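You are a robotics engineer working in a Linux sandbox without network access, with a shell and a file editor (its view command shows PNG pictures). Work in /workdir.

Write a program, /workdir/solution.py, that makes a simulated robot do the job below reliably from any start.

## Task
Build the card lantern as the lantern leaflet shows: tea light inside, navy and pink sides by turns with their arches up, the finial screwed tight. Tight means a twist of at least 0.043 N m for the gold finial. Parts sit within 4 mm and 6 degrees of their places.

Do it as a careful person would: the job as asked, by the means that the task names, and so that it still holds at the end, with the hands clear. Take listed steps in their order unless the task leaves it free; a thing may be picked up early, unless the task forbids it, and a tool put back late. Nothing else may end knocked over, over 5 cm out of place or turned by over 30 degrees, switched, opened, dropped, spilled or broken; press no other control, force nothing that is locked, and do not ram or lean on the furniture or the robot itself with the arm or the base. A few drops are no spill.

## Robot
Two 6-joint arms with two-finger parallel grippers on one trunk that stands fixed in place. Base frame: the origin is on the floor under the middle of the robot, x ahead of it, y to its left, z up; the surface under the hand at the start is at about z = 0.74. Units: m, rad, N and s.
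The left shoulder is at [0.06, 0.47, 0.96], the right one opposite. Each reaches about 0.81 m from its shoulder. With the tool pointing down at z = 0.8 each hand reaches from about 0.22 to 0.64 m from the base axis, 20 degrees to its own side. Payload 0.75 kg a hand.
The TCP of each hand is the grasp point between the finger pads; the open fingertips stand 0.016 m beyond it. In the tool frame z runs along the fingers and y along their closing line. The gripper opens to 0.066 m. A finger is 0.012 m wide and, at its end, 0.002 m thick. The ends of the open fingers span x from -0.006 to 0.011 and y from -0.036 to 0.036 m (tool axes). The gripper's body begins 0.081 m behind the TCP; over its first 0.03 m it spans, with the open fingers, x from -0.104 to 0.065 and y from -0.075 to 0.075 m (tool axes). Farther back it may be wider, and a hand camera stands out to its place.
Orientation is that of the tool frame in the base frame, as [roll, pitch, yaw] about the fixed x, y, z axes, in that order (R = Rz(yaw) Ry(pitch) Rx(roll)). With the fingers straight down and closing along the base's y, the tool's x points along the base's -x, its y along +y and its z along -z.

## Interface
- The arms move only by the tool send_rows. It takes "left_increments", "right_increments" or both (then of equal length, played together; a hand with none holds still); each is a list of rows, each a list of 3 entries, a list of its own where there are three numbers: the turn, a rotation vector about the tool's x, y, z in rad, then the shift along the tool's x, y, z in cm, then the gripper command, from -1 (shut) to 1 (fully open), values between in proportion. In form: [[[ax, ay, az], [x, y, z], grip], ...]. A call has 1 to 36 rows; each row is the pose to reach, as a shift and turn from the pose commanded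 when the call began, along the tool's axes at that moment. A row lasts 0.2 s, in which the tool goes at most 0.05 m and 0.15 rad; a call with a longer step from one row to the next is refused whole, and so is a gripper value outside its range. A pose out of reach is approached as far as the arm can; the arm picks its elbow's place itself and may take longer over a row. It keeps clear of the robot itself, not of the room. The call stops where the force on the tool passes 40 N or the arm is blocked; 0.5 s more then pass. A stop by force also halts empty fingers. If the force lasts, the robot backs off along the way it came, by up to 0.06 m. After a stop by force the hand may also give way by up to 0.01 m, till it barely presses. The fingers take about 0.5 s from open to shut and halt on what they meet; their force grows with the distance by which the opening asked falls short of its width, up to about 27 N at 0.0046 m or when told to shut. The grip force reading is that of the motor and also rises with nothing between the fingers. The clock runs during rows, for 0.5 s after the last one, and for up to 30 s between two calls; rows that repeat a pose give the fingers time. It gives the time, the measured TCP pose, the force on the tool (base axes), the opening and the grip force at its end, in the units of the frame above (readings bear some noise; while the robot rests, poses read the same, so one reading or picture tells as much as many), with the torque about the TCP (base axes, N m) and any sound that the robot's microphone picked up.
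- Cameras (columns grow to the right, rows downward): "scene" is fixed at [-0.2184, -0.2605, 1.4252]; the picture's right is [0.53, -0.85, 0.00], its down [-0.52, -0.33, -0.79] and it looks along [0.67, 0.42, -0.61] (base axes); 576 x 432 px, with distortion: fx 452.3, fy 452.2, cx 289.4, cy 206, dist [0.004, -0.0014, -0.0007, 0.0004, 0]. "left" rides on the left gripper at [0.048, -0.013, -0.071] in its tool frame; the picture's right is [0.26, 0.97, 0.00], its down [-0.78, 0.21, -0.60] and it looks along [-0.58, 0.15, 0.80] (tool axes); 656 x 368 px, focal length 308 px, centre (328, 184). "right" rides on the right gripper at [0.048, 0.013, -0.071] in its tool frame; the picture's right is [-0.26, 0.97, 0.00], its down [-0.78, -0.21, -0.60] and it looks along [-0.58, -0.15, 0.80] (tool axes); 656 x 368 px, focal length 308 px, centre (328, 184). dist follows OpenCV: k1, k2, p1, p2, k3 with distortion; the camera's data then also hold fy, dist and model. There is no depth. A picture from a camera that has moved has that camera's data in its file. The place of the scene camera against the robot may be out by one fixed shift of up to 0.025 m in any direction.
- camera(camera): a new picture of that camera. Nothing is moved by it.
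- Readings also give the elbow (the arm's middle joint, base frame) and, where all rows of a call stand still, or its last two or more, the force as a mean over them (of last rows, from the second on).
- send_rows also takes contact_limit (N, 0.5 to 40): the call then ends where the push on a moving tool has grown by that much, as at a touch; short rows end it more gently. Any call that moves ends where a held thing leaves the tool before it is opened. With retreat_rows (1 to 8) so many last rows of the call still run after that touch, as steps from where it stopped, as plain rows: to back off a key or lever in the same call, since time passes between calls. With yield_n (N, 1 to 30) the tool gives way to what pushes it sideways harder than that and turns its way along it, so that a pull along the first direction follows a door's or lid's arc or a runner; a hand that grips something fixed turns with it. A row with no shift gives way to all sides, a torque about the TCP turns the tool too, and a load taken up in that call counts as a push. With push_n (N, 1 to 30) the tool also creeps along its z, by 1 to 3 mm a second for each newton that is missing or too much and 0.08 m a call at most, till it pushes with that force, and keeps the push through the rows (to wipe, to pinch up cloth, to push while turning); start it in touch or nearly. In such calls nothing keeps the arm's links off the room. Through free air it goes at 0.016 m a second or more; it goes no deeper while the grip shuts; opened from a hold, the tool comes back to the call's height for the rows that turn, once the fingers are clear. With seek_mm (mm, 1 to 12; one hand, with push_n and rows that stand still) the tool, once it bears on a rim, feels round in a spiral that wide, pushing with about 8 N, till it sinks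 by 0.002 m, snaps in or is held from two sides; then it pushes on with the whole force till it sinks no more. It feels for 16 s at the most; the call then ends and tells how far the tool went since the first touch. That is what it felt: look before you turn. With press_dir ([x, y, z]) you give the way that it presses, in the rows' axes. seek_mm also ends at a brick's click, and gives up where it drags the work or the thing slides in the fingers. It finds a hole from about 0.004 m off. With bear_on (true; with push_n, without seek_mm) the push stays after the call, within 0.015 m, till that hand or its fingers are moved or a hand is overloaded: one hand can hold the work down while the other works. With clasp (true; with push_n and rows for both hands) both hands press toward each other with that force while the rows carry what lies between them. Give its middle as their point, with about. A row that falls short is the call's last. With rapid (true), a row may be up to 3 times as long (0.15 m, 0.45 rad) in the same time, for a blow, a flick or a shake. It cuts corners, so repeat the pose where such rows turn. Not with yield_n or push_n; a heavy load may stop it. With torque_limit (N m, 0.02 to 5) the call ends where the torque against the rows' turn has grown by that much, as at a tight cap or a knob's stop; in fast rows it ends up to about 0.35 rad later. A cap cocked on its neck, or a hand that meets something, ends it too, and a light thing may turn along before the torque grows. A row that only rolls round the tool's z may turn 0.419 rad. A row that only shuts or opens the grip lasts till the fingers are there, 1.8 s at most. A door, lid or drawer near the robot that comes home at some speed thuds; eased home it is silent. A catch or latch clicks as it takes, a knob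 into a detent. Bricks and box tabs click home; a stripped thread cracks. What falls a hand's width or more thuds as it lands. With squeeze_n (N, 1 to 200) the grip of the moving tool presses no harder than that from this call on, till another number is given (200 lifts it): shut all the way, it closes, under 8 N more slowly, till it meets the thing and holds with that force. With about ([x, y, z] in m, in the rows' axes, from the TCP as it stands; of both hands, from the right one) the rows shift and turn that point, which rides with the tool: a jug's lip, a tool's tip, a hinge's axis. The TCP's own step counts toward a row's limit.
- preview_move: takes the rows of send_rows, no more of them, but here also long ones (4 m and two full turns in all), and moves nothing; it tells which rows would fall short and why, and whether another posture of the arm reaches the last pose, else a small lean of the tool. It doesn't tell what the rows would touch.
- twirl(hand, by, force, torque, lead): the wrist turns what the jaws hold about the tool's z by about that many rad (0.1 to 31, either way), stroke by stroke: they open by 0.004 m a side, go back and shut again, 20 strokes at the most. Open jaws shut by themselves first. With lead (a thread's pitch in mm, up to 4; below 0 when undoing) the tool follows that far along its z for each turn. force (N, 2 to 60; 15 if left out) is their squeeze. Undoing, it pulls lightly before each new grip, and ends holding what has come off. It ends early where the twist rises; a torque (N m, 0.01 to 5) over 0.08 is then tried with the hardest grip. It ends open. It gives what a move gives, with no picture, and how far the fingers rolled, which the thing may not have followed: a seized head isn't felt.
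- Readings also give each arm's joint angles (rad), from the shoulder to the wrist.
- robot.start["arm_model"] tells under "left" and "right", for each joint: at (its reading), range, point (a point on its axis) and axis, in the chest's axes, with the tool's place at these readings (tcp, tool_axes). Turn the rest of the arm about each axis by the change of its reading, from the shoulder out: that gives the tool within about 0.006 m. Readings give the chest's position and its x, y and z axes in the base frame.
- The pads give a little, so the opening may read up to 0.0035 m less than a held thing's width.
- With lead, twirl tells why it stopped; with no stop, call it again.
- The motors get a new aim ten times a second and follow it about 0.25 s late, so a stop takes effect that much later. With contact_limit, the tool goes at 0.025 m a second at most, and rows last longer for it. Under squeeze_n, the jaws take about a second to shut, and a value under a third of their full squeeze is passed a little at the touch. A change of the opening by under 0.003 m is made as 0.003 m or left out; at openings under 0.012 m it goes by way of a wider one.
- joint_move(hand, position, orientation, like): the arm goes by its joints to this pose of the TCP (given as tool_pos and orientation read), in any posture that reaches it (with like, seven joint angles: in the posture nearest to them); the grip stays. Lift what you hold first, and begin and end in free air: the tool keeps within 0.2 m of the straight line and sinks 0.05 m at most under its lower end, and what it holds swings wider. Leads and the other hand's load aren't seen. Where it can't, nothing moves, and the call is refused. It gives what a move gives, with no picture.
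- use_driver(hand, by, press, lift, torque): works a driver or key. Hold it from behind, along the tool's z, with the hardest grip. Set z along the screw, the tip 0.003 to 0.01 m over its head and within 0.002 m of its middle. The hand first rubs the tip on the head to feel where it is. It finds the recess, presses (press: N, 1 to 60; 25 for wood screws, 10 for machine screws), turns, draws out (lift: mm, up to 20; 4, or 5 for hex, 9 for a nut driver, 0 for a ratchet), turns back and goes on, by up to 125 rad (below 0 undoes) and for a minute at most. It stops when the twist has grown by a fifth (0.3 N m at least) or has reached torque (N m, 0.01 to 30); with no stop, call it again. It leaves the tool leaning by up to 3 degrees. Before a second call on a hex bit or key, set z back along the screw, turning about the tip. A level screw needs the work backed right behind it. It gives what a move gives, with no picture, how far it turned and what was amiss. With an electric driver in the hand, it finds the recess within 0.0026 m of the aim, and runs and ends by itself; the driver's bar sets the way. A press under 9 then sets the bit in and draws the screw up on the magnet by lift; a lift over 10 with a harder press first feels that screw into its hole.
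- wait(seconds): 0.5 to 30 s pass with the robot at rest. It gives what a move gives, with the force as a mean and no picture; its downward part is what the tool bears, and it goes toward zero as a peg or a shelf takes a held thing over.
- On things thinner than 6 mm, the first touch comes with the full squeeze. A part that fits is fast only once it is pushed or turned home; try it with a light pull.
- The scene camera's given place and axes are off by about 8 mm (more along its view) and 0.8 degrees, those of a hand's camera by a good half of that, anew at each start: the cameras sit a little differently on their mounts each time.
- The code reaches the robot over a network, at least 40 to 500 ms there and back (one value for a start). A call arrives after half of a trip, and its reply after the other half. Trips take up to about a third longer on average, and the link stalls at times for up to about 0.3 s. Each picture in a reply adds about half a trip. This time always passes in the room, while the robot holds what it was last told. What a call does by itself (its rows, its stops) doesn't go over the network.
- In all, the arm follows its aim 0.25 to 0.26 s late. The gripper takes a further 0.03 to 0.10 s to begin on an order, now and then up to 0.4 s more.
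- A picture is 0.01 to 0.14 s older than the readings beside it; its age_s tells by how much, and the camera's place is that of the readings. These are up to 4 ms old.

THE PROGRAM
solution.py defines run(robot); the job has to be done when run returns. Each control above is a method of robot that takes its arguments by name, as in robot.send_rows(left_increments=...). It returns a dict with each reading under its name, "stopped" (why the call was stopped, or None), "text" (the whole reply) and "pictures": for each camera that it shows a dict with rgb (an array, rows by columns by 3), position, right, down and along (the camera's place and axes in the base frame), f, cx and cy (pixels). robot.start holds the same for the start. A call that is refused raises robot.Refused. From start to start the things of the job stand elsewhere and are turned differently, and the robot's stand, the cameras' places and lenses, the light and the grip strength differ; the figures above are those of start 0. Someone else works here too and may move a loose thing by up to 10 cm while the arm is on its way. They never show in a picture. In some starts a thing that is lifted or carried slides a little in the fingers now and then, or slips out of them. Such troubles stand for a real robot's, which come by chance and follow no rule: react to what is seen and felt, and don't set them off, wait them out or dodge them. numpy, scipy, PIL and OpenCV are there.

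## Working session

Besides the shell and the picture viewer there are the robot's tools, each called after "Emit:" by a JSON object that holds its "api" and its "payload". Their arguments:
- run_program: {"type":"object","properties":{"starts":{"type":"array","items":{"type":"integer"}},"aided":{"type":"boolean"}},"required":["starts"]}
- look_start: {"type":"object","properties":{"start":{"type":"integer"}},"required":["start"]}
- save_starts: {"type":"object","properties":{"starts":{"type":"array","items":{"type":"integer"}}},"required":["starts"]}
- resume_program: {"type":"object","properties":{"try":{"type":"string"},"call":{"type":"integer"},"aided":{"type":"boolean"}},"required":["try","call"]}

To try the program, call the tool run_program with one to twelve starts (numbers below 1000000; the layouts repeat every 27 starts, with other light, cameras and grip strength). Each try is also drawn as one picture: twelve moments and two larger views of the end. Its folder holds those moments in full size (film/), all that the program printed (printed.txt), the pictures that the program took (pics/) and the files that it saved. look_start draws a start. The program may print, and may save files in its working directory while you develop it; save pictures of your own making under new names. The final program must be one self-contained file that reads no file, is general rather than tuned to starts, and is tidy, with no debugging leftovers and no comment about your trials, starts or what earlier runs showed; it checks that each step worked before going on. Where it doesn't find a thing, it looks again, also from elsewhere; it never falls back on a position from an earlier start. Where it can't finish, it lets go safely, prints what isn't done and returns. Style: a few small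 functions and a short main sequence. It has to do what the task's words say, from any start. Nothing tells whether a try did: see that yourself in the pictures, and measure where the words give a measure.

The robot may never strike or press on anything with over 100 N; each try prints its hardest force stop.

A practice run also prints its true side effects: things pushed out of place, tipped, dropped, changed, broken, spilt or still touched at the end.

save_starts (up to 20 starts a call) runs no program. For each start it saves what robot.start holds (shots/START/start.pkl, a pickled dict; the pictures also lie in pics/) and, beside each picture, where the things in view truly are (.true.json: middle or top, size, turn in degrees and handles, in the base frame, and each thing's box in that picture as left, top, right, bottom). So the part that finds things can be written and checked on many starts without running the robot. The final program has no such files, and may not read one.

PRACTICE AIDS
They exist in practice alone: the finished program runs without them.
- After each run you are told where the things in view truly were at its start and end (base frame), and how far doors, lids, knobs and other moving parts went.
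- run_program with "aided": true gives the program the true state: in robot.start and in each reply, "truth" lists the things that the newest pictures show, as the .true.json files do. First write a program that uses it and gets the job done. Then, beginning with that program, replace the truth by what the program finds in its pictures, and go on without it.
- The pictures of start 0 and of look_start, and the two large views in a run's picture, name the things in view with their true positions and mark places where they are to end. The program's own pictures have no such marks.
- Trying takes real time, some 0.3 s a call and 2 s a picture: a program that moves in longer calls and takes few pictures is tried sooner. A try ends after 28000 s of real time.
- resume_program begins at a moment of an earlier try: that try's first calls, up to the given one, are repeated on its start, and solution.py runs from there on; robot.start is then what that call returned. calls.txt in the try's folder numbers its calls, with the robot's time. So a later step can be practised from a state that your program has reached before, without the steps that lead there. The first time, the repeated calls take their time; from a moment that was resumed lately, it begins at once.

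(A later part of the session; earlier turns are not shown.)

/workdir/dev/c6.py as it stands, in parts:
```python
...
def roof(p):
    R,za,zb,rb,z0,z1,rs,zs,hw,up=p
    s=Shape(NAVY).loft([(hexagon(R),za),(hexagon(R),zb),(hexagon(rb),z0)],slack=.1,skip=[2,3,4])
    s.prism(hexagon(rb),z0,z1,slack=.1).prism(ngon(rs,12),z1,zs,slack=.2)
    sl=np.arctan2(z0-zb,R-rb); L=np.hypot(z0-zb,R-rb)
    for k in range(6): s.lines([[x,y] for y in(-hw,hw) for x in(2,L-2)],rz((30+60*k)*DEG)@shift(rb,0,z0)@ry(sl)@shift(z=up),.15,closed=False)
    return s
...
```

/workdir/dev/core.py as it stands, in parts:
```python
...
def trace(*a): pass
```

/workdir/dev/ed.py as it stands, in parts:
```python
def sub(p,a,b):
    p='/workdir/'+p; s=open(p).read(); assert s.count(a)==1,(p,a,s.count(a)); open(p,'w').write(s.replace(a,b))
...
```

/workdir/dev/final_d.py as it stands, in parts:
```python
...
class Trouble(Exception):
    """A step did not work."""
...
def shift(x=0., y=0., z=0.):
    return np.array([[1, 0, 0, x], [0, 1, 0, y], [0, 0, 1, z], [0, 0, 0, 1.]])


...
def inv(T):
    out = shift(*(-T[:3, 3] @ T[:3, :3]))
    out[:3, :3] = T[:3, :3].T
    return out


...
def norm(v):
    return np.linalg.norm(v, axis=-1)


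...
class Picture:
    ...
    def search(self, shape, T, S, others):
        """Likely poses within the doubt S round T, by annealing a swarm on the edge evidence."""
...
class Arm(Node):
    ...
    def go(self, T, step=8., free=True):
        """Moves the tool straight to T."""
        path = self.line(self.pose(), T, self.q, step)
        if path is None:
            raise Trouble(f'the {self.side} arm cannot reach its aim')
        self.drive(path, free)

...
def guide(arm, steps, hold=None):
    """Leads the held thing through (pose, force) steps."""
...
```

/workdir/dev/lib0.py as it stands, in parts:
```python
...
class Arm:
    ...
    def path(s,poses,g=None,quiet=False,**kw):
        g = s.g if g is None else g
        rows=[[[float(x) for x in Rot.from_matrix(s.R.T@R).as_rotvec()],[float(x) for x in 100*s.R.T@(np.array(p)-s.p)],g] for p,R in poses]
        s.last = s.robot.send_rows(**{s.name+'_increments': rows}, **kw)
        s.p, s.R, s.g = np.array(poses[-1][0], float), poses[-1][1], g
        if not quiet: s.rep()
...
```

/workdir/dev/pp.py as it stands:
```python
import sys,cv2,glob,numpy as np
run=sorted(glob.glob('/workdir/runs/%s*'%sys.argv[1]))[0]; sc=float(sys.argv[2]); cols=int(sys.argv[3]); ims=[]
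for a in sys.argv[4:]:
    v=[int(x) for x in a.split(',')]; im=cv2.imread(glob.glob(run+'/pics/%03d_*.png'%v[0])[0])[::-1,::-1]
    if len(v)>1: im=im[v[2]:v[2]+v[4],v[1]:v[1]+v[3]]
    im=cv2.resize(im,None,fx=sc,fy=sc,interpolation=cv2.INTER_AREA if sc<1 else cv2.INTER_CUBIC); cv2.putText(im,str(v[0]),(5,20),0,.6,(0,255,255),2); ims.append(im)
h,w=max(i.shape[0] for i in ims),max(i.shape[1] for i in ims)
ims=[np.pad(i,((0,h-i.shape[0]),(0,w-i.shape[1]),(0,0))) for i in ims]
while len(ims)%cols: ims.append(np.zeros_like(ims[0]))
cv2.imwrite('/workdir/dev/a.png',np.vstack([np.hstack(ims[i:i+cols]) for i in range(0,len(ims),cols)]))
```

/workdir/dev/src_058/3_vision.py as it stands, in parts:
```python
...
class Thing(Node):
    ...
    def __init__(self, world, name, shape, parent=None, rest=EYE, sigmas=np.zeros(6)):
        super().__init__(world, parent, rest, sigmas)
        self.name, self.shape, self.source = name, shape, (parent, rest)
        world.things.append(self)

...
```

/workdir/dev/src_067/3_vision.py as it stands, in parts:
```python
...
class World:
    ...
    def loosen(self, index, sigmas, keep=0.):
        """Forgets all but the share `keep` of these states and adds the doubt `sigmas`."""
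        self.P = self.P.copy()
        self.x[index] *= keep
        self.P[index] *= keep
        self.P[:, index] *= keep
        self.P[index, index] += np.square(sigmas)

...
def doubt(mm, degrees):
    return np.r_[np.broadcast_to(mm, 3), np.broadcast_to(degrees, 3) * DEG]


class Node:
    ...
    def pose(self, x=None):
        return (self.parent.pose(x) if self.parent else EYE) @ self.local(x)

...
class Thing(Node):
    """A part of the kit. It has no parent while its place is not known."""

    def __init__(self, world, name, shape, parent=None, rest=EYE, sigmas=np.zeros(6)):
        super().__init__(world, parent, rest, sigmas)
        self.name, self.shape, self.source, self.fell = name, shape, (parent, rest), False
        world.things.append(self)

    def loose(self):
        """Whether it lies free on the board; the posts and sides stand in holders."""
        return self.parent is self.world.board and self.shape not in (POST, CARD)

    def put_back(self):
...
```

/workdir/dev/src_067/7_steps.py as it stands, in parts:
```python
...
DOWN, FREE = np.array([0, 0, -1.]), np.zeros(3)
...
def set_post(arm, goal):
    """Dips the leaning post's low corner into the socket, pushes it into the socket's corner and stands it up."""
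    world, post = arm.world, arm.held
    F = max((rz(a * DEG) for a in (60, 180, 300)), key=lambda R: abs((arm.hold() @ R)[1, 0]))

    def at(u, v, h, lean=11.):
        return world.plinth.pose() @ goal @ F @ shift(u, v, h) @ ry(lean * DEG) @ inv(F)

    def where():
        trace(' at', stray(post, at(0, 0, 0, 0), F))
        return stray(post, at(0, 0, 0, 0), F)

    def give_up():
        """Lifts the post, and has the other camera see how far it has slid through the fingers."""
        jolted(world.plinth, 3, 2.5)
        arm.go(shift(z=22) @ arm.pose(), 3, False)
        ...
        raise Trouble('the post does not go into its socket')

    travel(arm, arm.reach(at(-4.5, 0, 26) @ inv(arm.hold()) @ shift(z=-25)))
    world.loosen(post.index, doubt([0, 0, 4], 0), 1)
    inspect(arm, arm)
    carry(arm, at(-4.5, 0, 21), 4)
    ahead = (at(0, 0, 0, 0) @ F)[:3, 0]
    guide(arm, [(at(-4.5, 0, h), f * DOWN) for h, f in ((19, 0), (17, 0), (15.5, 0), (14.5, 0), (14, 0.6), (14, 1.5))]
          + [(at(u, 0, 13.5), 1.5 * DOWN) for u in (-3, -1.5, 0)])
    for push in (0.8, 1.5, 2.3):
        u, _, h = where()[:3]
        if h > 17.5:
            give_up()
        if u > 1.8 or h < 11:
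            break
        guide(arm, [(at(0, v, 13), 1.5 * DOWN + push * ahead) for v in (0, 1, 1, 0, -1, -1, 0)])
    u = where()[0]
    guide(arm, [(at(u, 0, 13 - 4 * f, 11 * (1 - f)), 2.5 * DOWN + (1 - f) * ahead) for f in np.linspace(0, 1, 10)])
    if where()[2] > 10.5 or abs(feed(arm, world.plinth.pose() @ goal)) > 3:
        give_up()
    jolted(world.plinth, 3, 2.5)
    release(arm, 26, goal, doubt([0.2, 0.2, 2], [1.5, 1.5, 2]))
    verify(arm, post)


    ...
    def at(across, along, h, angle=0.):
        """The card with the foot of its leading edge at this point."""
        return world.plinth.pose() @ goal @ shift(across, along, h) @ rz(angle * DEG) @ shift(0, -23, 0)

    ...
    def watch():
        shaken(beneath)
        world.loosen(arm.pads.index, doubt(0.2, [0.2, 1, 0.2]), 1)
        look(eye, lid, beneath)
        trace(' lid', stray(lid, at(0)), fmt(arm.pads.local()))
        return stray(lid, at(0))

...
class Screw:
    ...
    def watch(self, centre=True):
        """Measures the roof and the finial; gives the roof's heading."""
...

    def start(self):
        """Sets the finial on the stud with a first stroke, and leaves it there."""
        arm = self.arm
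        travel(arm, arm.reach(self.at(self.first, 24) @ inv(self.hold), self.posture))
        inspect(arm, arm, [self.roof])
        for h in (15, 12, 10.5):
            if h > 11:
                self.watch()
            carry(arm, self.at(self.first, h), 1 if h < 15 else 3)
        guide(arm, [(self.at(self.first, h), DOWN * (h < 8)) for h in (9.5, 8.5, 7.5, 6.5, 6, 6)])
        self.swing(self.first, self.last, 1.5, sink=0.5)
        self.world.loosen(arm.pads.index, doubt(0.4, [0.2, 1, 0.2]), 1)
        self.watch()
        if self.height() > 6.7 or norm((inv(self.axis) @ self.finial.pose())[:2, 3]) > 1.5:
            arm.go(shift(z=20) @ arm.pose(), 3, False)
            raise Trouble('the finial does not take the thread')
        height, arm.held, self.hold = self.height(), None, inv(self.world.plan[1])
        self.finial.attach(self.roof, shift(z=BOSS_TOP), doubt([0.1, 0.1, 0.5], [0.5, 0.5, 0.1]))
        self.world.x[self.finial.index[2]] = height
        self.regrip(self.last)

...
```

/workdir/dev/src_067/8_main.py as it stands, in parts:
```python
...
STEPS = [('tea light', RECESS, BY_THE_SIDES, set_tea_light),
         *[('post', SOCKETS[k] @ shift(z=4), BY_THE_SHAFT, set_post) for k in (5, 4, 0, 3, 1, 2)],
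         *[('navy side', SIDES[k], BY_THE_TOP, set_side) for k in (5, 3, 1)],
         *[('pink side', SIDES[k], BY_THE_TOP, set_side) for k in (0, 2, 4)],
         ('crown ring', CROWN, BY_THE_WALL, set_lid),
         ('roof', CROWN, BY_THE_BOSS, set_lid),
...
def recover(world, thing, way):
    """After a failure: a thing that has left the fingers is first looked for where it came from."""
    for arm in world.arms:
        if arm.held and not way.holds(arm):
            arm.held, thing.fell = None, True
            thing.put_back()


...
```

View /workdir/dev/a.png

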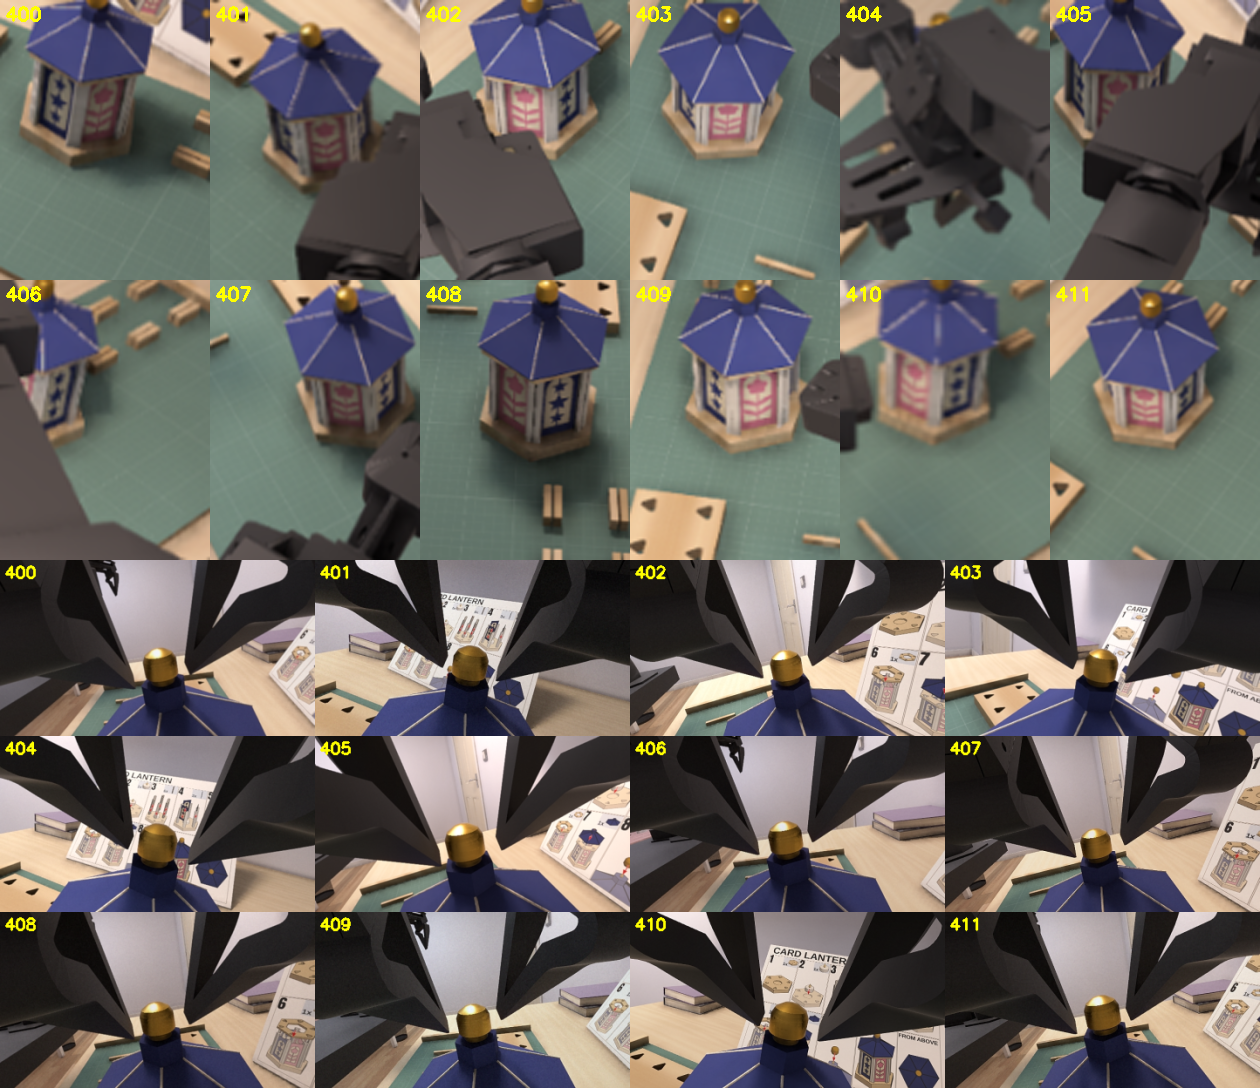

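```bash
cd /workdir && python dev/pp.py 067_start410 1.5 6 465,250,90,150,170 466,250,90,150,170 468,250,90,150,170 473,250,90,150,170 478,250,90,150,170 486,250,90,150,170 498,250,90,150,170 511,250,90,150,170 523,250,90,150,170 530,250,90,150,170 535,250,90,150,170 539,250,90,150,170; grep -ah " screw" runs/04[0-5]*/printed.txt | awk '{h=$5+0; if (h>5.3 && h<9) print}' | head -30
```

```text
[390 975s]  screw True 5.51 [ 0.07 -0.01  5.51][ -0.04  -0.34 -19.57] -1.1
[393 982s]  screw True 5.51 [0.01 0.02 5.51][ -0.14  -0.11 -61.28] -1.3
[409 1021s]  screw True 5.65 [0.06 0.1  5.65][ 0.13 -0.43  5.32] -3.5
[412 1028s]  screw True 5.64 [ 0.02 -0.02  5.64][  0.18   0.3  -63.95] -4.0
[417 1038s]  screw True 5.47 [ 0.04 -0.05  5.47][  0.46   0.3  -64.47] -4.5
[400 1002s]  screw True 5.71 [0.03 0.06 5.71][ -0.14  -0.33 -25.2 ] -0.5
[403 1009s]  screw True 5.47 [ 0.03 -0.02  5.47][ -0.14   0.47 -59.59] 0.4
[391 969s]  screw True 5.78 [0.1  0.14 5.78][  -0.7    -0.84 -104.81] -0.7
[394 976s]  screw True 5.62 [-0.02 -0.03  5.62][ -0.69  -0.35 179.12] -0.9
[392 892s]  screw True 5.81 [0.11 0.37 5.81][  -0.61   -0.63 -104.64] -2.9
[395 899s]  screw True 5.55 [0.01 0.   5.55][   0.23    0.14 -122.83] -2.8
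[385 1002s]  screw True 5.73 [0.11 0.06 5.73][ 0.01 -0.49  5.19] -0.0
[388 1008s]  screw True 5.58 [ 0.01 -0.01  5.58][  0.28   0.11 -60.6 ] -0.6
[393 1019s]  screw True 5.36 [ 0.   -0.02  5.36][  0.28   0.17 -61.47] -1.5
[356 825s]  screw True 5.66 [ 0.11 -0.06  5.66][  0.    -0.64 -24.64] -3.0
[359 831s]  screw True 5.48 [ 0.03 -0.03  5.48][ -0.13   0.56 -62.72] -2.7
[390 886s]  screw True 5.86 [0.08 0.18 5.86][  0.02  -0.79 -15.06] -2.9
[393 892s]  screw True 5.49 [0.05 0.   5.49][ -0.2    0.26 -62.91] -2.9
[389 992s]  screw True 5.82 [0.07 0.42 5.83][ -0.37  -0.25 -99.89] -1.2
[392 999s]  screw True 5.67 [-0.03 -0.    5.67][   0.49   -0.16 -121.37] -1.4
[397 1011s]  screw True 5.45 [-0.06 -0.01  5.45][   0.72   -0.31 -121.05] -1.1
[389 938s]  screw True 5.77 [-0.2   0.24  5.77][  0.23  -0.14 -15.36] -2.3
[392 945s]  screw True 5.48 [-0.01  0.02  5.48][ -0.33   0.04 -62.38] -2.4
[379 960s]  screw True 5.78 [0.09 0.32 5.78][ -0.2   -0.39 -99.67] -2.0
[382 966s]  screw True 5.59 [ 0.02 -0.    5.59][ -0.01   0.07 -60.99] -1.0
[387 978s]  screw True 5.40 [-0.02 -0.03  5.4 ][  0.25  -0.15 -61.63] -1.6
[396 928s]  screw True 5.80 [0.16 0.38 5.8 ][  -0.31   -0.45 -105.29] -2.1
[399 934s]  screw True 5.58 [-0.03 -0.01  5.58][ -0.34  -0.23 178.01] -2.0
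[413 965s]  screw True 5.82 [0.15 0.5  5.82][ -0.11  -0.41 -99.97] -2.2
[416 970s]  screw True 5.60 [0.01 0.   5.6 ][ -0.14  -0.   -62.04] -2.0
```

View /workdir/dev/a.png

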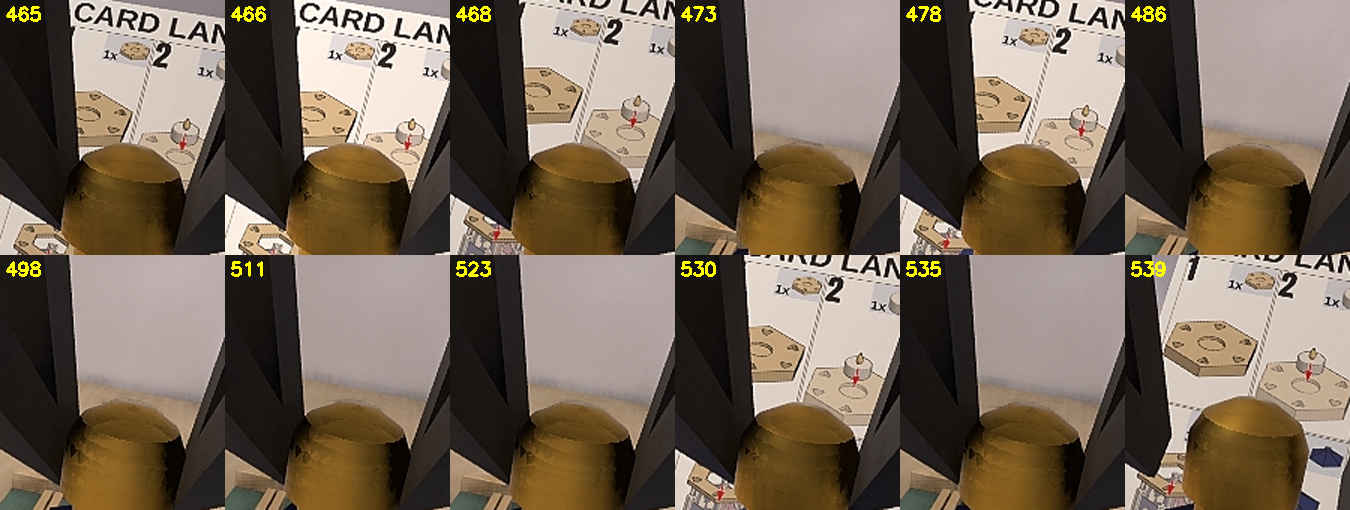

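```bash
cd /workdir && python dev/pp.py 067_start410 1.5 6 468,250,170,150,170 473,250,170,150,170 481,250,170,150,170 486,250,170,150,170 493,250,170,150,170 498,250,170,150,170 505,250,170,150,170 511,250,170,150,170 518,250,170,150,170 523,250,170,150,170 530,250,170,150,170 535,250,170,150,170; for r in runs/04[0-5]*; do grep -a " screw" $r/printed.txt 2>/dev/null | sed -n 3p | cut -d']' -f2-; done | awk '{print}' | sort -k3 -n | tail -6; grep -al "take the thread" runs/*/printed.txt
```

```text
  screw True 6.09 [-0.05  0.82  6.09][  -0.32   -0.23 -100.  ] -2.0
  screw True 6.10 [-0.55  0.05  6.1 ][ 0.02 -0.97  5.26] -1.1
  screw True 6.10 [0.13 0.74 6.09][  -1.27   -1.12 -104.7 ] -1.9
  screw True 6.11 [0.25 0.87 6.11][  -0.5    -0.58 -104.96] -1.8
  screw True 6.22 [-0.    0.85  6.22][ -0.95  -1.22 -94.72] 0.7
  screw True 6.22 [-0.62  0.2   6.22][ 0.26 -0.2   0.36] -1.1
runs/053_start304/printed.txt
runs/067_start410/printed.txt
```

View /workdir/dev/a.png

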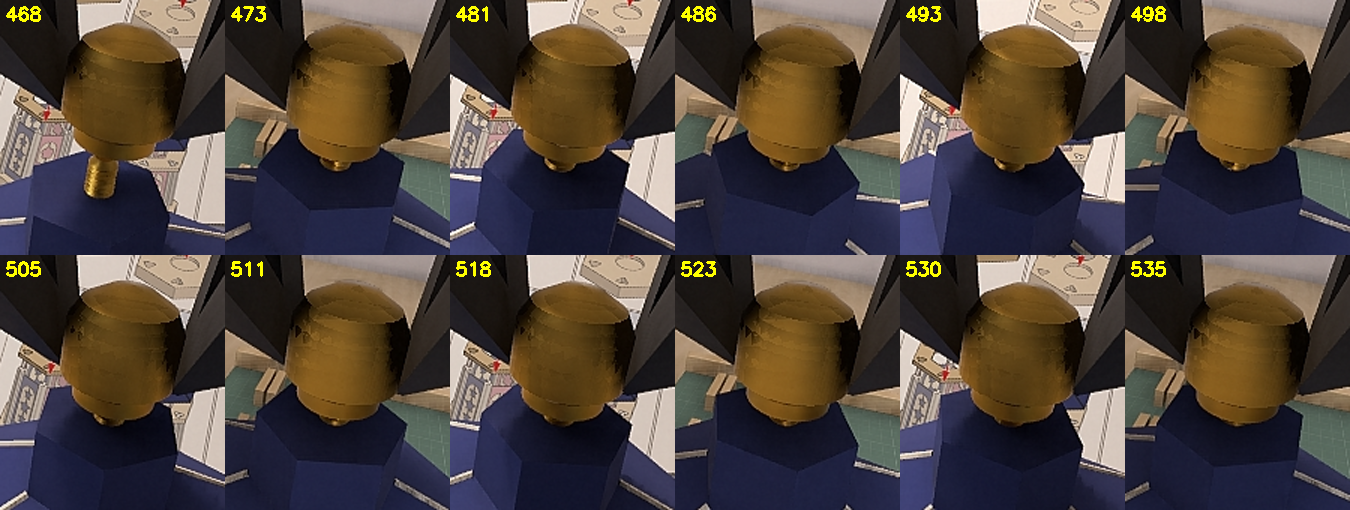

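```bash
cd /workdir && ls runs/067_start408/pics | grep png | awk -F_ '$1>30 && $1<300' | sed 's/.png//;s/_left/L/;s/_right/R/' | tr '\n' ' '; echo; for r in runs/04[0-5]*; do if grep -aq "not go into its socket" $r/printed.txt; then echo == $r; grep -aE "PLAN.*post| at |feed|Once more.*post" $r/printed.txt | grep -a -B5 "Once more" | cut -c1-120; fi; done | head -70
```

```text
031R 034R 040L 048L 057L 060L 068L 080L 083L 090L 100L 104L 111L 121L 124L 132L 142R 144L 155R 157L 167R 169L 177R 179L 188R 190L 200L 202L 211L 221L 224L 230L 240L 243R 252L 256L 258L 261L 265L 267R 277L 281L 283L 285L 290L 292R 
== runs/041_start21
[52 116s]  at [-3.05 -8.55 24.82 -1.48 11.18  1.07]
[53 118s]  at [-3.12 -9.3  24.8  -1.25 11.02  0.01]
[54 120s]  at [-2.39 -8.25 24.41 -1.22 10.56  0.18]
[55 122s]  at [-1.6  -8.94 23.79 -1.15 10.47  0.14]
[56 124s]  at [-3.69 -9.64 24.41 -1.47 -0.64 -0.13]
Once more, since the post does not go into its socket.
[61 134s]  at [-1.36 -4.3  22.53 -1.08 11.48  0.32]
[62 136s]  at [-0.16 -4.88 22.63 -0.78 11.23  0.36]
[63 138s]  at [ 1.98 -4.17 21.04 -0.8  10.67  0.47]
[63 138s]  at [ 1.98 -4.17 21.04 -0.8  10.67  0.47]
[64 141s]  at [ 0.16 -2.83 14.08 -0.54 -0.02  0.08]
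Once more, since the post does not go into its socket.
--
[70 152s]  at [-1.52 -1.44 15.14 -0.35 10.36 -0.07]
[71 154s]  at [ 1.37 -1.5  14.99 -0.15 10.41  0.29]
[72 156s]  at [ 4.28 -0.68 14.66 -0.23 10.17  0.45]
[73 159s]  at [4.39 0.46 8.92 0.28 0.45 0.13]
[74 160s]  feed [-4.76  0.47  8.59  0.56 -0.29  0.67]
Once more, since the post does not go into its socket.
[79 170s]  at [-1.53 -5.05 22.14 -1.11 11.36 -0.12]
[80 172s]  at [-0.6  -4.78 22.16 -1.11 11.43  0.25]
[81 174s]  at [ 0.52 -4.68 21.87 -0.89 11.21  0.42]
[82 176s]  at [ 1.8  -4.61 21.87 -1.02 11.08  0.26]
[83 178s]  at [ 0.7  -6.38 22.05 -1.27 -0.1  -0.11]
Once more, since the post does not go into its socket.
[88 194s]  at [-1.58 -4.88 21.38 -1.03 11.47 -0.05]
[89 196s]  at [-1.07 -4.12 21.58 -0.74 10.94 -0.17]
[90 199s]  at [-0.22 -3.41 21.31 -0.95 11.15  0.16]
[91 201s]  at [ 0.61 -4.71 21.23 -0.88 11.26  0.25]
[92 203s]  at [-1.14 -6.19 21.13 -1.12 -0.11 -0.24]
Once more, since the post does not go into its socket.
== runs/041_start23
[129 283s]  at [-4.95 -1.56 14.16 -0.06 11.3  -0.51]
[130 285s]  at [-3.32 -3.11 13.68 -0.28 11.28 -0.24]
[131 287s]  at [-2.09 -2.58 13.71 -0.41 11.51  0.05]
[132 289s]  at [-0.98 -1.98 13.24 -0.35 11.61  0.25]
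[133 292s]  at [ 0.19 -1.48 14.11 -0.74  0.08 -0.09]
Once more, since the post does not go into its socket.
== runs/042_start104
[102 225s] PLAN 0.4 post left [-1.  5. 41.] az -30 tilt 58 -> left [-1.  5. 41.] az -0 tilt 58
[114 258s]  at [-1.13  1.78 12.7  -0.01 11.28  0.2 ]
[115 260s]  at [ 2.96 -0.29 15.55 -0.12 10.68  0.06]
[115 260s]  at [ 2.96 -0.29 15.55 -0.12 10.68  0.06]
[116 262s]  at [ 3.85 -1.59 13.28  0.26 -0.42  0.36]
Once more, since the post does not go into its socket.
[123 277s]  at [-1.82  1.91 13.22  0.24 11.63  0.28]
[124 280s]  at [ 3.18 -1.57 15.74 -0.25 10.56 -0.14]
[124 280s]  at [ 3.18 -1.57 15.74 -0.25 10.56 -0.14]
[125 282s]  at [ 5.34 -2.06 13.81  0.44 -0.16 -0.19]
Once more, since the post does not go into its socket.
[132 294s]  at [-2.44  1.95 13.25  0.31 11.59  0.22]
[133 296s]  at [ 0.53 -0.81 14.9  -0.3  10.65  0.09]
[134 298s]  at [ 2.38 -0.02 14.94  0.11 10.54 -0.16]
[134 298s]  at [ 2.38 -0.02 14.94  0.11 10.54 -0.16]
[135 301s]  at [ 3.98 -1.45 13.82  0.15 -0.13 -0.09]
Once more, since the post does not go into its socket.
[142 312s]  at [-2.05  0.9  13.35  0.01 11.49  0.22]
[143 314s]  at [ 4.37 -1.8  16.05  0.05 10.32 -0.35]
[143 314s]  at [ 4.37 -1.8  16.05  0.05 10.32 -0.35]
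[144 317s]  at [ 6.29 -1.   13.91  0.24 -0.17 -0.38]
Once more, since the post does not go into its socket.
[151 333s]  at [-2.36  0.75 13.37  0.09 11.18  0.05]
[152 335s]  at [ 0.3  -0.9  14.87 -0.33 10.9   0.42]
[153 337s]  at [ 4.27 -1.73 17.55  0.1  10.2  -0.18]
Once more, since the post does not go into its socket.
== runs/042_start21
[34 83s]  feed [-0.2   0.22 -0.06 -0.08 -0.57  0.21]
[38 88s] PLAN 0.3 post left [-2. -3. 43.] az 30 tilt 35 -> left [-2. -3. 43.] az -60 tilt 35
[38 88s] PLAN 0.3 post left [-2. -3. 43.] az 30 tilt 35 -> left [-2. -3. 43.] az -60 tilt 35
```

```bash
cd /workdir && python dev/pp.py 067_start408 0.7 3 132 142 144 157 177 190; sed -n 120,150p runs/067_start408/calls.txt | tr '\n' ';'; awk '/PLAN.*post/{n++} n>=7' runs/042_start104/printed.txt | grep -avE "fit . board" | sed -n 1,40p | cut -c1-130
```

```text
120 272.9 s send_rows;121 274.8 s send_rows;122 277.4 s send_rows;123 279.6 s send_rows;124 281.2 s send_rows;125 281.2 s camera;126 283.0 s send_rows;127 283.0 s camera;128 285.5 s send_rows;129 287.9 s send_rows;130 289.9 s send_rows;131 291.8 s send_rows;132 293.8 s send_rows;133 296.3 s send_rows;134 298.5 s send_rows;135 300.1 s send_rows;136 300.1 s camera;137 301.8 s send_rows;138 301.8 s camera;139 304.2 s send_rows;140 306.6 s send_rows;141 308.6 s send_rows;142 311.2 s send_rows;143 313.4 s send_rows;144 314.9 s send_rows;145 315.0 s camera;146 316.7 s send_rows;147 316.8 s camera;148 319.0 s send_rows;149 321.3 s send_rows;150 323.3 s send_rows;[102 225s] PLAN 0.4 post left [-1.  5. 41.] az -30 tilt 58 -> left [-1.  5. 41.] az -0 tilt 58
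[102 225s] PLAN 0.4 post left [-1.  5. 41.] az -30 tilt 58 -> left [-1.  5. 41.] az -0 tilt 58
[104 232s]   fit l post 0.93 m0 [-0.01  0.06  0.  ][-0.03 -0.02  0.03]
[107 236s] grab post 13.0
[108 238s] lifted [-0.48  0.38 19.51]
[109 240s] CHECKPOINT held wall 346 cpu 22 {'send_rows': 286, 'joint_move': 2, 'camera': 33}
[112 252s]   fit l plinth 0.94 m2 [-0.48 -0.03  0.21][-0.05 -0.03  0.17]
[112 252s]   fit l post 0.84 m0 [0.03 0.32 0.13][-0.23 -0.03  0.37]
[114 258s]  at [-1.13  1.78 12.7  -0.01 11.28  0.2 ]
[115 260s]  at [ 2.96 -0.29 15.55 -0.12 10.68  0.06]
[115 260s]  at [ 2.96 -0.29 15.55 -0.12 10.68  0.06]
[116 262s]  at [ 3.85 -1.59 13.28  0.26 -0.42  0.36]
[117 265s] station right [ 0.52  0.42  1.71  0.67  0.87 -1.44] 1.058164876083761
[119 270s]   fit r plinth 0.90 m1 [ 0.16 -0.91  0.38][-0.04  0.03  0.42]
[119 270s]   fit r post 0.81 m1 [ 0.43 -0.42  0.27][-0.5  -0.14 -0.42]
Once more, since the post does not go into its socket.
[119 270s] CHECKPOINT held wall 399 cpu 25 {'send_rows': 333, 'joint_move': 2, 'camera': 36}
[121 272s]   fit l plinth 0.92 m1 [-0.22  0.11 -0.13][ 0.01 -0.06 -0.06]
[121 272s]   fit l post 0.85 m0 [-0.12  0.14 -0.04][0.04 0.1  0.04]
[123 277s]  at [-1.82  1.91 13.22  0.24 11.63  0.28]
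[124 280s]  at [ 3.18 -1.57 15.74 -0.25 10.56 -0.14]
[124 280s]  at [ 3.18 -1.57 15.74 -0.25 10.56 -0.14]
[125 282s]  at [ 5.34 -2.06 13.81  0.44 -0.16 -0.19]
[126 285s] station right [ 0.41  0.51  1.85  1.17  0.87 -2.  ] 0.7701924671662046
[128 287s]   fit r plinth 0.89 m1 [ 0.74 -0.71  0.23][-0.04 -0.1   0.36]
[128 287s]   fit r post 0.81 m2 [ 0.85 -0.76  0.14][0.06 0.12 0.  ]
Once more, since the post does not go into its socket.
[128 287s] CHECKPOINT held wall 433 cpu 27 {'send_rows': 361, 'joint_move': 2, 'camera': 40}
[130 289s]   fit l plinth 0.94 m2 [-0.36  0.37 -0.08][ 0.01 -0.01 -0.02]
[130 289s]   fit l post 0.82 m0 [0.02 0.57 0.08][ 0.58 -0.08  0.06]
[132 294s]  at [-2.44  1.95 13.25  0.31 11.59  0.22]
[133 296s]  at [ 0.53 -0.81 14.9  -0.3  10.65  0.09]
[134 298s]  at [ 2.38 -0.02 14.94  0.11 10.54 -0.16]
[134 298s]  at [ 2.38 -0.02 14.94  0.11 10.54 -0.16]
[135 301s]  at [ 3.98 -1.45 13.82  0.15 -0.13 -0.09]
[136 303s] station right [ 0.42  0.5   1.84  1.16  0.87 -1.99] 0.7094775951686517
[138 305s]   fit r plinth 0.90 m1 [ 0.66 -1.13  0.15][0.01 0.03 0.43]
[138 305s]   fit r post 0.82 m1 [ 0.1  -1.11 -0.08][-0.63  0.04 -0.12]
Once more, since the post does not go into its socket.
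[138 305s] CHECKPOINT held wall 465 cpu 28 {'send_rows': 390, 'joint_move': 2, 'camera': 42}
```

View /workdir/dev/a.png

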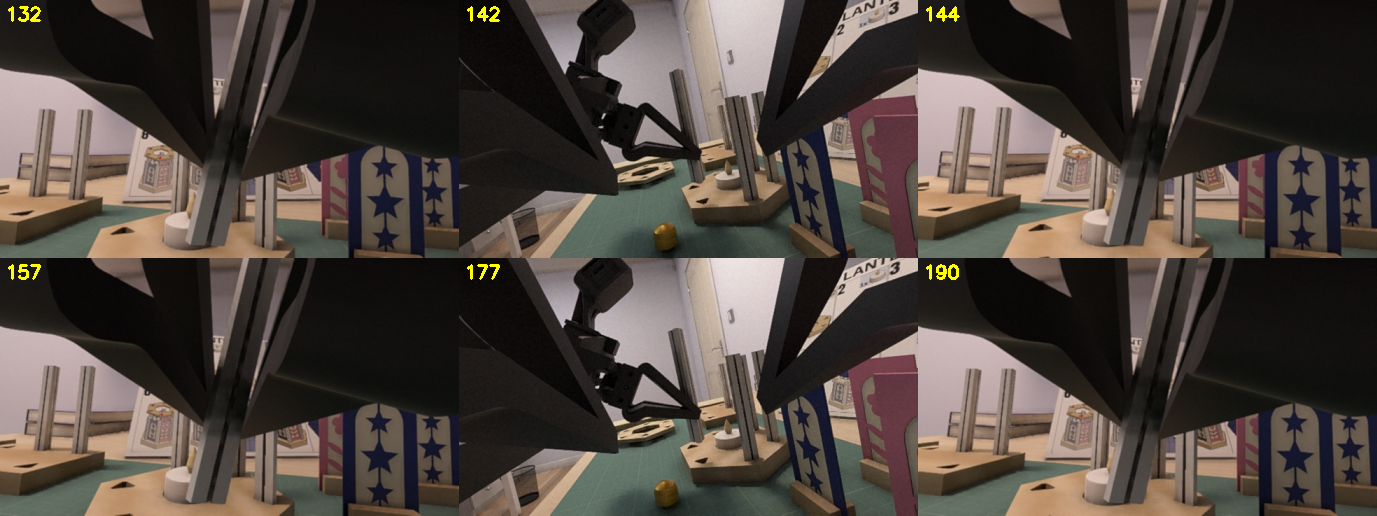

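```bash
cd /workdir && python - <<'E'
import glob,re,numpy as np
rows=[]
for f in sorted(glob.glob('/workdir/runs/04[2-9]*/printed.txt')+glob.glob('/workdir/runs/063*/printed.txt')):
    cur=[];plan=''
    for l in open(f,errors='ignore'):
        if 'PLAN' in l: plan=l.split('->')[-1].strip()
        if re.search(r'\]  at \[',l):
            v=[float(x) for x in re.findall(r'-?\d+\.?\d*',l.split(' at ')[1])]
            if not cur or v!=cur[-1]: cur.append(v)
        elif cur and ('VERIFY post' in l or 'Once more' in l):
            rows.append((f.split('/')[3],'VERIFY' in l,plan,np.array(cur))); cur=[]
print(len(rows),sum(not r[1] for r in rows))
ok=[r for r in rows if r[1] and len(r[3])>=2]
print('dip u,v,h',[np.percentile([r[3][0,k] for r in ok],[2,50,98]).round(1) for k in range(3)])
print('pushed u,v,h',[np.percentile([r[3][-2,k] for r in ok],[2,50,90,98,100]).round(1) for k in range(3)])
print('stood u,v,h',[np.percentile([r[3][-1,k] for r in ok],[2,50,98]).round(1) for k in range(3)])
for r in rows:
    if not r[1]: print(r[0],r[2],' '.join(str(x[:3].round(1)) for x in r[3]))
print('successes with a high foot')
for r in ok:
    if r[3][-2,2]>14.3: print(r[0],r[2],' '.join(str(x[:3].round(1)) for x in r[3]))
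E
```

```text
129 6
dip u,v,h [array([-5.3, -2.9,  0.4]), array([-2.7, -0.8,  1.8]), array([11.2, 13.4, 15. ])]
pushed u,v,h [array([-0.2,  1.7,  2.8,  4.5,  6.7]), array([-2.1,  0.5,  2. ,  2.4,  3. ]), array([ 8.5,  9.9, 11.1, 13.1, 13.6])]
stood u,v,h [array([-0.2,  2.5,  5.1]), array([-3.8,  1.7,  4.4]), array([-0.1,  2. ,  5.8])]
042_start104 left [-1.  5. 41.] az -0 tilt 58 [-1.1  1.8 12.7] [ 3.  -0.3 15.6] [ 3.8 -1.6 13.3]
042_start104 left [-1.  5. 41.] az -0 tilt 58 [-1.8  1.9 13.2] [ 3.2 -1.6 15.7] [ 5.3 -2.1 13.8]
042_start104 left [-1.  5. 41.] az -0 tilt 58 [-2.4  2.  13.2] [ 0.5 -0.8 14.9] [ 2.4 -0.  14.9] [ 4.  -1.4 13.8]
042_start104 left [-1.  5. 41.] az -0 tilt 58 [-2.   0.9 13.4] [ 4.4 -1.8 16. ] [ 6.3 -1.  13.9]
042_start104 left [-1.  5. 41.] az -0 tilt 58 [-2.4  0.8 13.4] [ 0.3 -0.9 14.9] [ 4.3 -1.7 17.6]
042_start21 left [-2. -3. 43.] az -60 tilt 35 [ 1.  -4.5 24.4]
successes with a high foot
```

```bash
cd /workdir && python - <<'E'
import sys; sys.path.insert(0,'dev')
from ed import sub
sub('src/3_vision.py',"        self.name, self.shape, self.source, self.fell = name, shape, (parent, rest), False\n","        self.name, self.shape, self.source = name, shape, (parent, rest)\n")
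sub('src/3_vision.py','''It has no parent while its place is not known."""
''','''It has no parent while its place is not known."""

    failures, fell = 0, False
''')
sub('src/8_main.py','''    """After a failure: a thing that has left the fingers is first looked for where it came from."""
''','''    """After a failure: a thing that has left the fingers is first looked for where it came from."""
    thing.failures += 1
''')
sub('src/7_steps.py','''    """Dips the leaning post's low corner into the socket, pushes it into the socket's corner and stands it up."""
    world, post = arm.world, arm.held
''','''    """Dips the leaning post's low corner into the socket, pushes it into the socket's corner and stands it up.

    After a failure it presses down harder, so that the corner cannot ride up over the socket's rim.
    """
    world, post = arm.world, arm.held
    down = (1.5 + 0.8 * min(post.failures, 3)) * DOWN
''')
sub('src/7_steps.py',"+ [(at(u, 0, 13.5), 1.5 * DOWN) for u in (-3, -1.5, 0)])","+ [(at(u, 0, 13.5), down) for u in (-3, -1.5, 0)])")
sub('src/7_steps.py',"[(at(0, v, 13), 1.5 * DOWN + push * ahead)","[(at(0, v, 13), down + push * ahead)")
sub('src/7_steps.py',"11 * (1 - f)), 2.5 * DOWN + (1 - f) * ahead)","11 * (1 - f)), down + DOWN + (1 - f) * ahead)")
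sub('src/7_steps.py','''        if self.height() > 6.7 or norm((inv(self.axis) @ self.finial.pose())[:2, 3]) > 1.5:
            arm.go(shift(z=20) @ arm.pose(), 3, False)
            raise Trouble('the finial does not take the thread')
        height, arm.held, self.hold = self.height(), None, inv(self.world.plan[1])
''','''        low = self.height() < 6.7 and norm((inv(self.axis) @ self.finial.pose())[:2, 3]) < 1.5
        if not low and not self.caught():
            arm.go(shift(z=15) @ arm.pose(), 3, False)
            raise Trouble('the finial does not take the thread')
        height, arm.held, self.hold = min(self.height(), 6), None, inv(self.world.plan[1])
''')
sub('src/7_steps.py','''    def start(self):
''','''    def caught(self):
        """Lifts the finial a little. If the roof comes along, it is on its thread and is set down again."""
        arm, height, before = self.arm, self.height(), self.finial.pose()
        arm.go(shift(z=5) @ arm.pose(), 1, False)
        rise = (self.finial.pose() - before)[2, 3]
        self.world.loosen(self.roof.index, doubt([0.5, 0.5, 4], [2, 2, 1]), 1)
        self.watch(False)
        trace(' pull', height, rise, self.height())
        if self.height() > height + max(rise, 2) / 2:
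            return False
        guide(arm, [(shift(z=h) @ before, DOWN) for h in (3, 2, 1, 0, 0)])
        self.world.loosen(self.roof.index, doubt([0.5, 0.5, 4], [2, 2, 1]), 1)
        self.watch()
        return True

    def start(self):
''')
E
cat > dev/only7.py <<'E'
del STEPS[7:]
E
python mk.py; python mk.py dev/only7.py
```

```text
(no output)
```

Emit:
{"api": "run_program", "payload": {"starts": [408,104,401]}}

```text
start 408: the program ran to its end; ended at 351 s after 158 calls; force stops 0; side effects: none; picture: runs/068_start408/film.png
truly, at the start (base frame, m): grooved post middle [0.518, 0.171, 0.81], turned -60.0 degrees; grooved post middle [0.518, 0.223, 0.81], turned -60.0 degrees; grooved post middle [0.518, 0.275, 0.81], turned -60.0 degrees; grooved post middle [0.576, 0.171, 0.81], turned -60.0 degrees; grooved post middle [0.576, 0.223, 0.81], turned -60.0 degrees; grooved post middle [0.576, 0.275, 0.81], turned -60.0 degrees; navy star side middle [0.514, -0.12, 0.8], turned -90.0 degrees; pink flower side middle [0.514, -0.196, 0.8], turned -90.0 degrees; navy star side middle [0.514, -0.272, 0.8], turned -90.0 degrees; pink flower side middle [0.58, -0.12, 0.8], turned -90.0 degrees; navy star side middle [0.58, -0.196, 0.8], turned -90.0 degrees; pink flower side middle [0.58, -0.272, 0.8], turned -90.0 degrees; battery tea light middle [0.365, 0.052, 0.768], turned -90.0 degrees; crown ring middle [0.385, 0.215, 0.762], turned -90.0 degrees; lantern roof middle [0.325, -0.18, 0.78], turned 115.0 degrees; gold finial middle [0.41, -0.054, 0.761], turned -142.0 degrees
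truly, at the end (base frame, m): grooved post middle [0.55, -0.018, 0.814], turned -152.0 degrees; grooved post middle [0.551, 0.035, 0.814], turned -92.0 degrees; grooved post middle [0.503, -0.042, 0.814], turned -91.0 degrees; grooved post middle [0.508, 0.061, 0.814], turned -151.0 degrees; grooved post middle [0.461, 0.037, 0.814], turned -91.0 degrees; grooved post middle [0.458, -0.015, 0.814], turned -32.0 degrees; navy star side middle [0.514, -0.12, 0.8], turned -90.0 degrees; pink flower side middle [0.514, -0.196, 0.8], turned -90.0 degrees; navy star side middle [0.514, -0.272, 0.8], turned -90.0 degrees; pink flower side middle [0.58, -0.12, 0.8], turned -90.0 degrees; navy star side middle [0.58, -0.196, 0.8], turned -90.0 degrees; pink flower side middle [0.58, -0.272, 0.8], turned -90.0 degrees; battery tea light middle [0.505, 0.009, 0.781], turned -45.0 degrees; crown ring middle [0.385, 0.215, 0.762], turned -90.0 degrees; lantern roof middle [0.325, -0.18, 0.78], turned 115.0 degrees; gold finial middle [0.41, -0.054, 0.761], turned -142.0 degrees
                                                                                                                                                                                                                                                                                                                                                                                                                                                                                                                                                                                                                                                                                                                                                                                                                                                                                                                                                                                                                                                                                                                                                                                                                                                                                                                                                                 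                                                                                                                                                                                                                                                                                                                                                                                                                                                                                                                                                                                                                                                                                                                                                                                                                                                                                                                                                                                                                                                                                                                                                                                                                   
[158 351s] END

start 104: the program ran to its end; ended at 381 s after 166 calls; force stops 0; side effects: none; picture: runs/068_start104/film.png
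truly, at the start (base frame, m): grooved post middle [0.518, 0.171, 0.81], turned -60.0 degrees; grooved post middle [0.518, 0.223, 0.81], turned -60.0 degrees; grooved post middle [0.518, 0.275, 0.81], turned -60.0 degrees; grooved post middle [0.576, 0.171, 0.81], turned -60.0 degrees; grooved post middle [0.576, 0.223, 0.81], turned -60.0 degrees; grooved post middle [0.576, 0.275, 0.81], turned -60.0 degrees; navy star side middle [0.514, -0.12, 0.8], turned -90.0 degrees; pink flower side middle [0.514, -0.196, 0.8], turned -90.0 degrees; navy star side middle [0.514, -0.272, 0.8], turned -90.0 degrees; pink flower side middle [0.58, -0.12, 0.8], turned -90.0 degrees; navy star side middle [0.58, -0.196, 0.8], turned -90.0 degrees; pink flower side middle [0.58, -0.272, 0.8], turned -90.0 degrees; battery tea light middle [0.395, 0.06, 0.768], turned 124.0 degrees; crown ring middle [0.385, 0.215, 0.762], turned -90.0 degrees; lantern roof middle [0.348, -0.136, 0.78], turned 173.0 degrees; gold finial middle [0.413, -0.031, 0.761], turned 22.0 degrees
truly, at the end (base frame, m): grooved post middle [0.553, -0.015, 0.814], turned -149.0 degrees; grooved post middle [0.55, 0.038, 0.814], turned -88.0 degrees; grooved post middle [0.507, -0.041, 0.814], turned -89.0 degrees; grooved post middle [0.505, 0.062, 0.814], turned -148.0 degrees; grooved post middle [0.46, 0.035, 0.814], turned -88.0 degrees; grooved post middle [0.46, -0.017, 0.814], turned -28.0 degrees; navy star side middle [0.514, -0.12, 0.8], turned -90.0 degrees; pink flower side middle [0.514, -0.196, 0.8], turned -90.0 degrees; navy star side middle [0.514, -0.272, 0.8], turned -90.0 degrees; pink flower side middle [0.58, -0.12, 0.8], turned -90.0 degrees; navy star side middle [0.58, -0.196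, 0.8], turned -90.0 degrees; pink flower side middle [0.58, -0.272, 0.8], turned -90.0 degrees; battery tea light middle [0.506, 0.01, 0.781], turned 149.0 degrees; crown ring middle [0.385, 0.215, 0.762], turned -90.0 degrees; lantern roof middle [0.348, -0.136, 0.78], turned 173.0 degrees; gold finial middle [0.413, -0.031, 0.761], turned 22.0 degrees
                                                                                                                                                                                                                                                                                                                                                                                                                                                                                                                                                                                                                                                                                                                                                                                                                                                                                                                                                                                                                                                                                                                                                                                                                                                                                                                                                                                                                                                                                                                                                                                                                                                                                                                                                                                                                                                                                                                                                                                                                                                                                                                           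                                                                                                                                                                                                                                                                                                                                                                                                                                                         
[166 381s] END

start 401: the program ran to its end; ended at 431 s after 165 calls; force stops 0; side effects: none; picture: runs/068_start401/film.png
truly, at the start (base frame, m): grooved post middle [0.518, 0.171, 0.81], turned -60.0 degrees; grooved post middle [0.518, 0.223, 0.81], turned -60.0 degrees; grooved post middle [0.518, 0.275, 0.81], turned -60.0 degrees; grooved post middle [0.576, 0.171, 0.81], turned -60.0 degrees; grooved post middle [0.576, 0.223, 0.81], turned -60.0 degrees; grooved post middle [0.576, 0.275, 0.81], turned -60.0 degrees; navy star side middle [0.514, -0.12, 0.8], turned -90.0 degrees; pink flower side middle [0.514, -0.196, 0.8], turned -90.0 degrees; navy star side middle [0.514, -0.272, 0.8], turned -90.0 degrees; pink flower side middle [0.58, -0.12, 0.8], turned -90.0 degrees; navy star side middle [0.58, -0.196, 0.8], turned -90.0 degrees; pink flower side middle [0.58, -0.272, 0.8], turned -90.0 degrees; battery tea light middle [0.395, 0.06, 0.768], turned 124.0 degrees; crown ring middle [0.385, 0.215, 0.762], turned -90.0 degrees; lantern roof middle [0.348, -0.136, 0.78], turned 173.0 degrees; gold finial middle [0.413, -0.031, 0.761], turned 22.0 degrees
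truly, at the end (base frame, m): grooved post middle [0.551, -0.019, 0.814], turned -153.0 degrees; grooved post middle [0.553, 0.034, 0.814], turned -93.0 degrees; grooved post middle [0.504, -0.042, 0.814], turned -93.0 degrees; grooved post middle [0.51, 0.061, 0.814], turned -153.0 degrees; grooved post middle [0.463, 0.038, 0.814], turned -92.0 degrees; grooved post middle [0.459, -0.014, 0.814], turned -33.0 degrees; navy star side middle [0.514, -0.12, 0.8], turned -90.0 degrees; pink flower side middle [0.514, -0.196, 0.8], turned -90.0 degrees; navy star side middle [0.514, -0.272, 0.8], turned -90.0 degrees; pink flower side middle [0.58, -0.12, 0.8], turned -90.0 degrees; navy star side middle [0.58, -0.196, 0.8], turned -90.0 degrees; pink flower side middle [0.58, -0.272, 0.8], turned -90.0 degrees; battery tea light middle [0.507, 0.009, 0.781], turned 145.0 degrees; crown ring middle [0.385, 0.215, 0.762], turned -90.0 degrees; lantern roof middle [0.348, -0.136, 0.78], turned 173.0 degrees; gold finial middle [0.413, -0.031, 0.761], turned 22.0 degrees
                                                                                                                                                                                                                                                                                                                                                                                                                                                                                                                                                                                                                                                                                                                                                                                                                                                                                                                                                                                                                                                                                                                                                                                                                                                                                                                                                                 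                                                                                                                                                                                                                                                                                                                                                                                                                                                                                                                                                                                                                                                                                                                                                                                                                                                                                                                                                                                                                                                                                                                                                                                                                   
[165 431s] END
```

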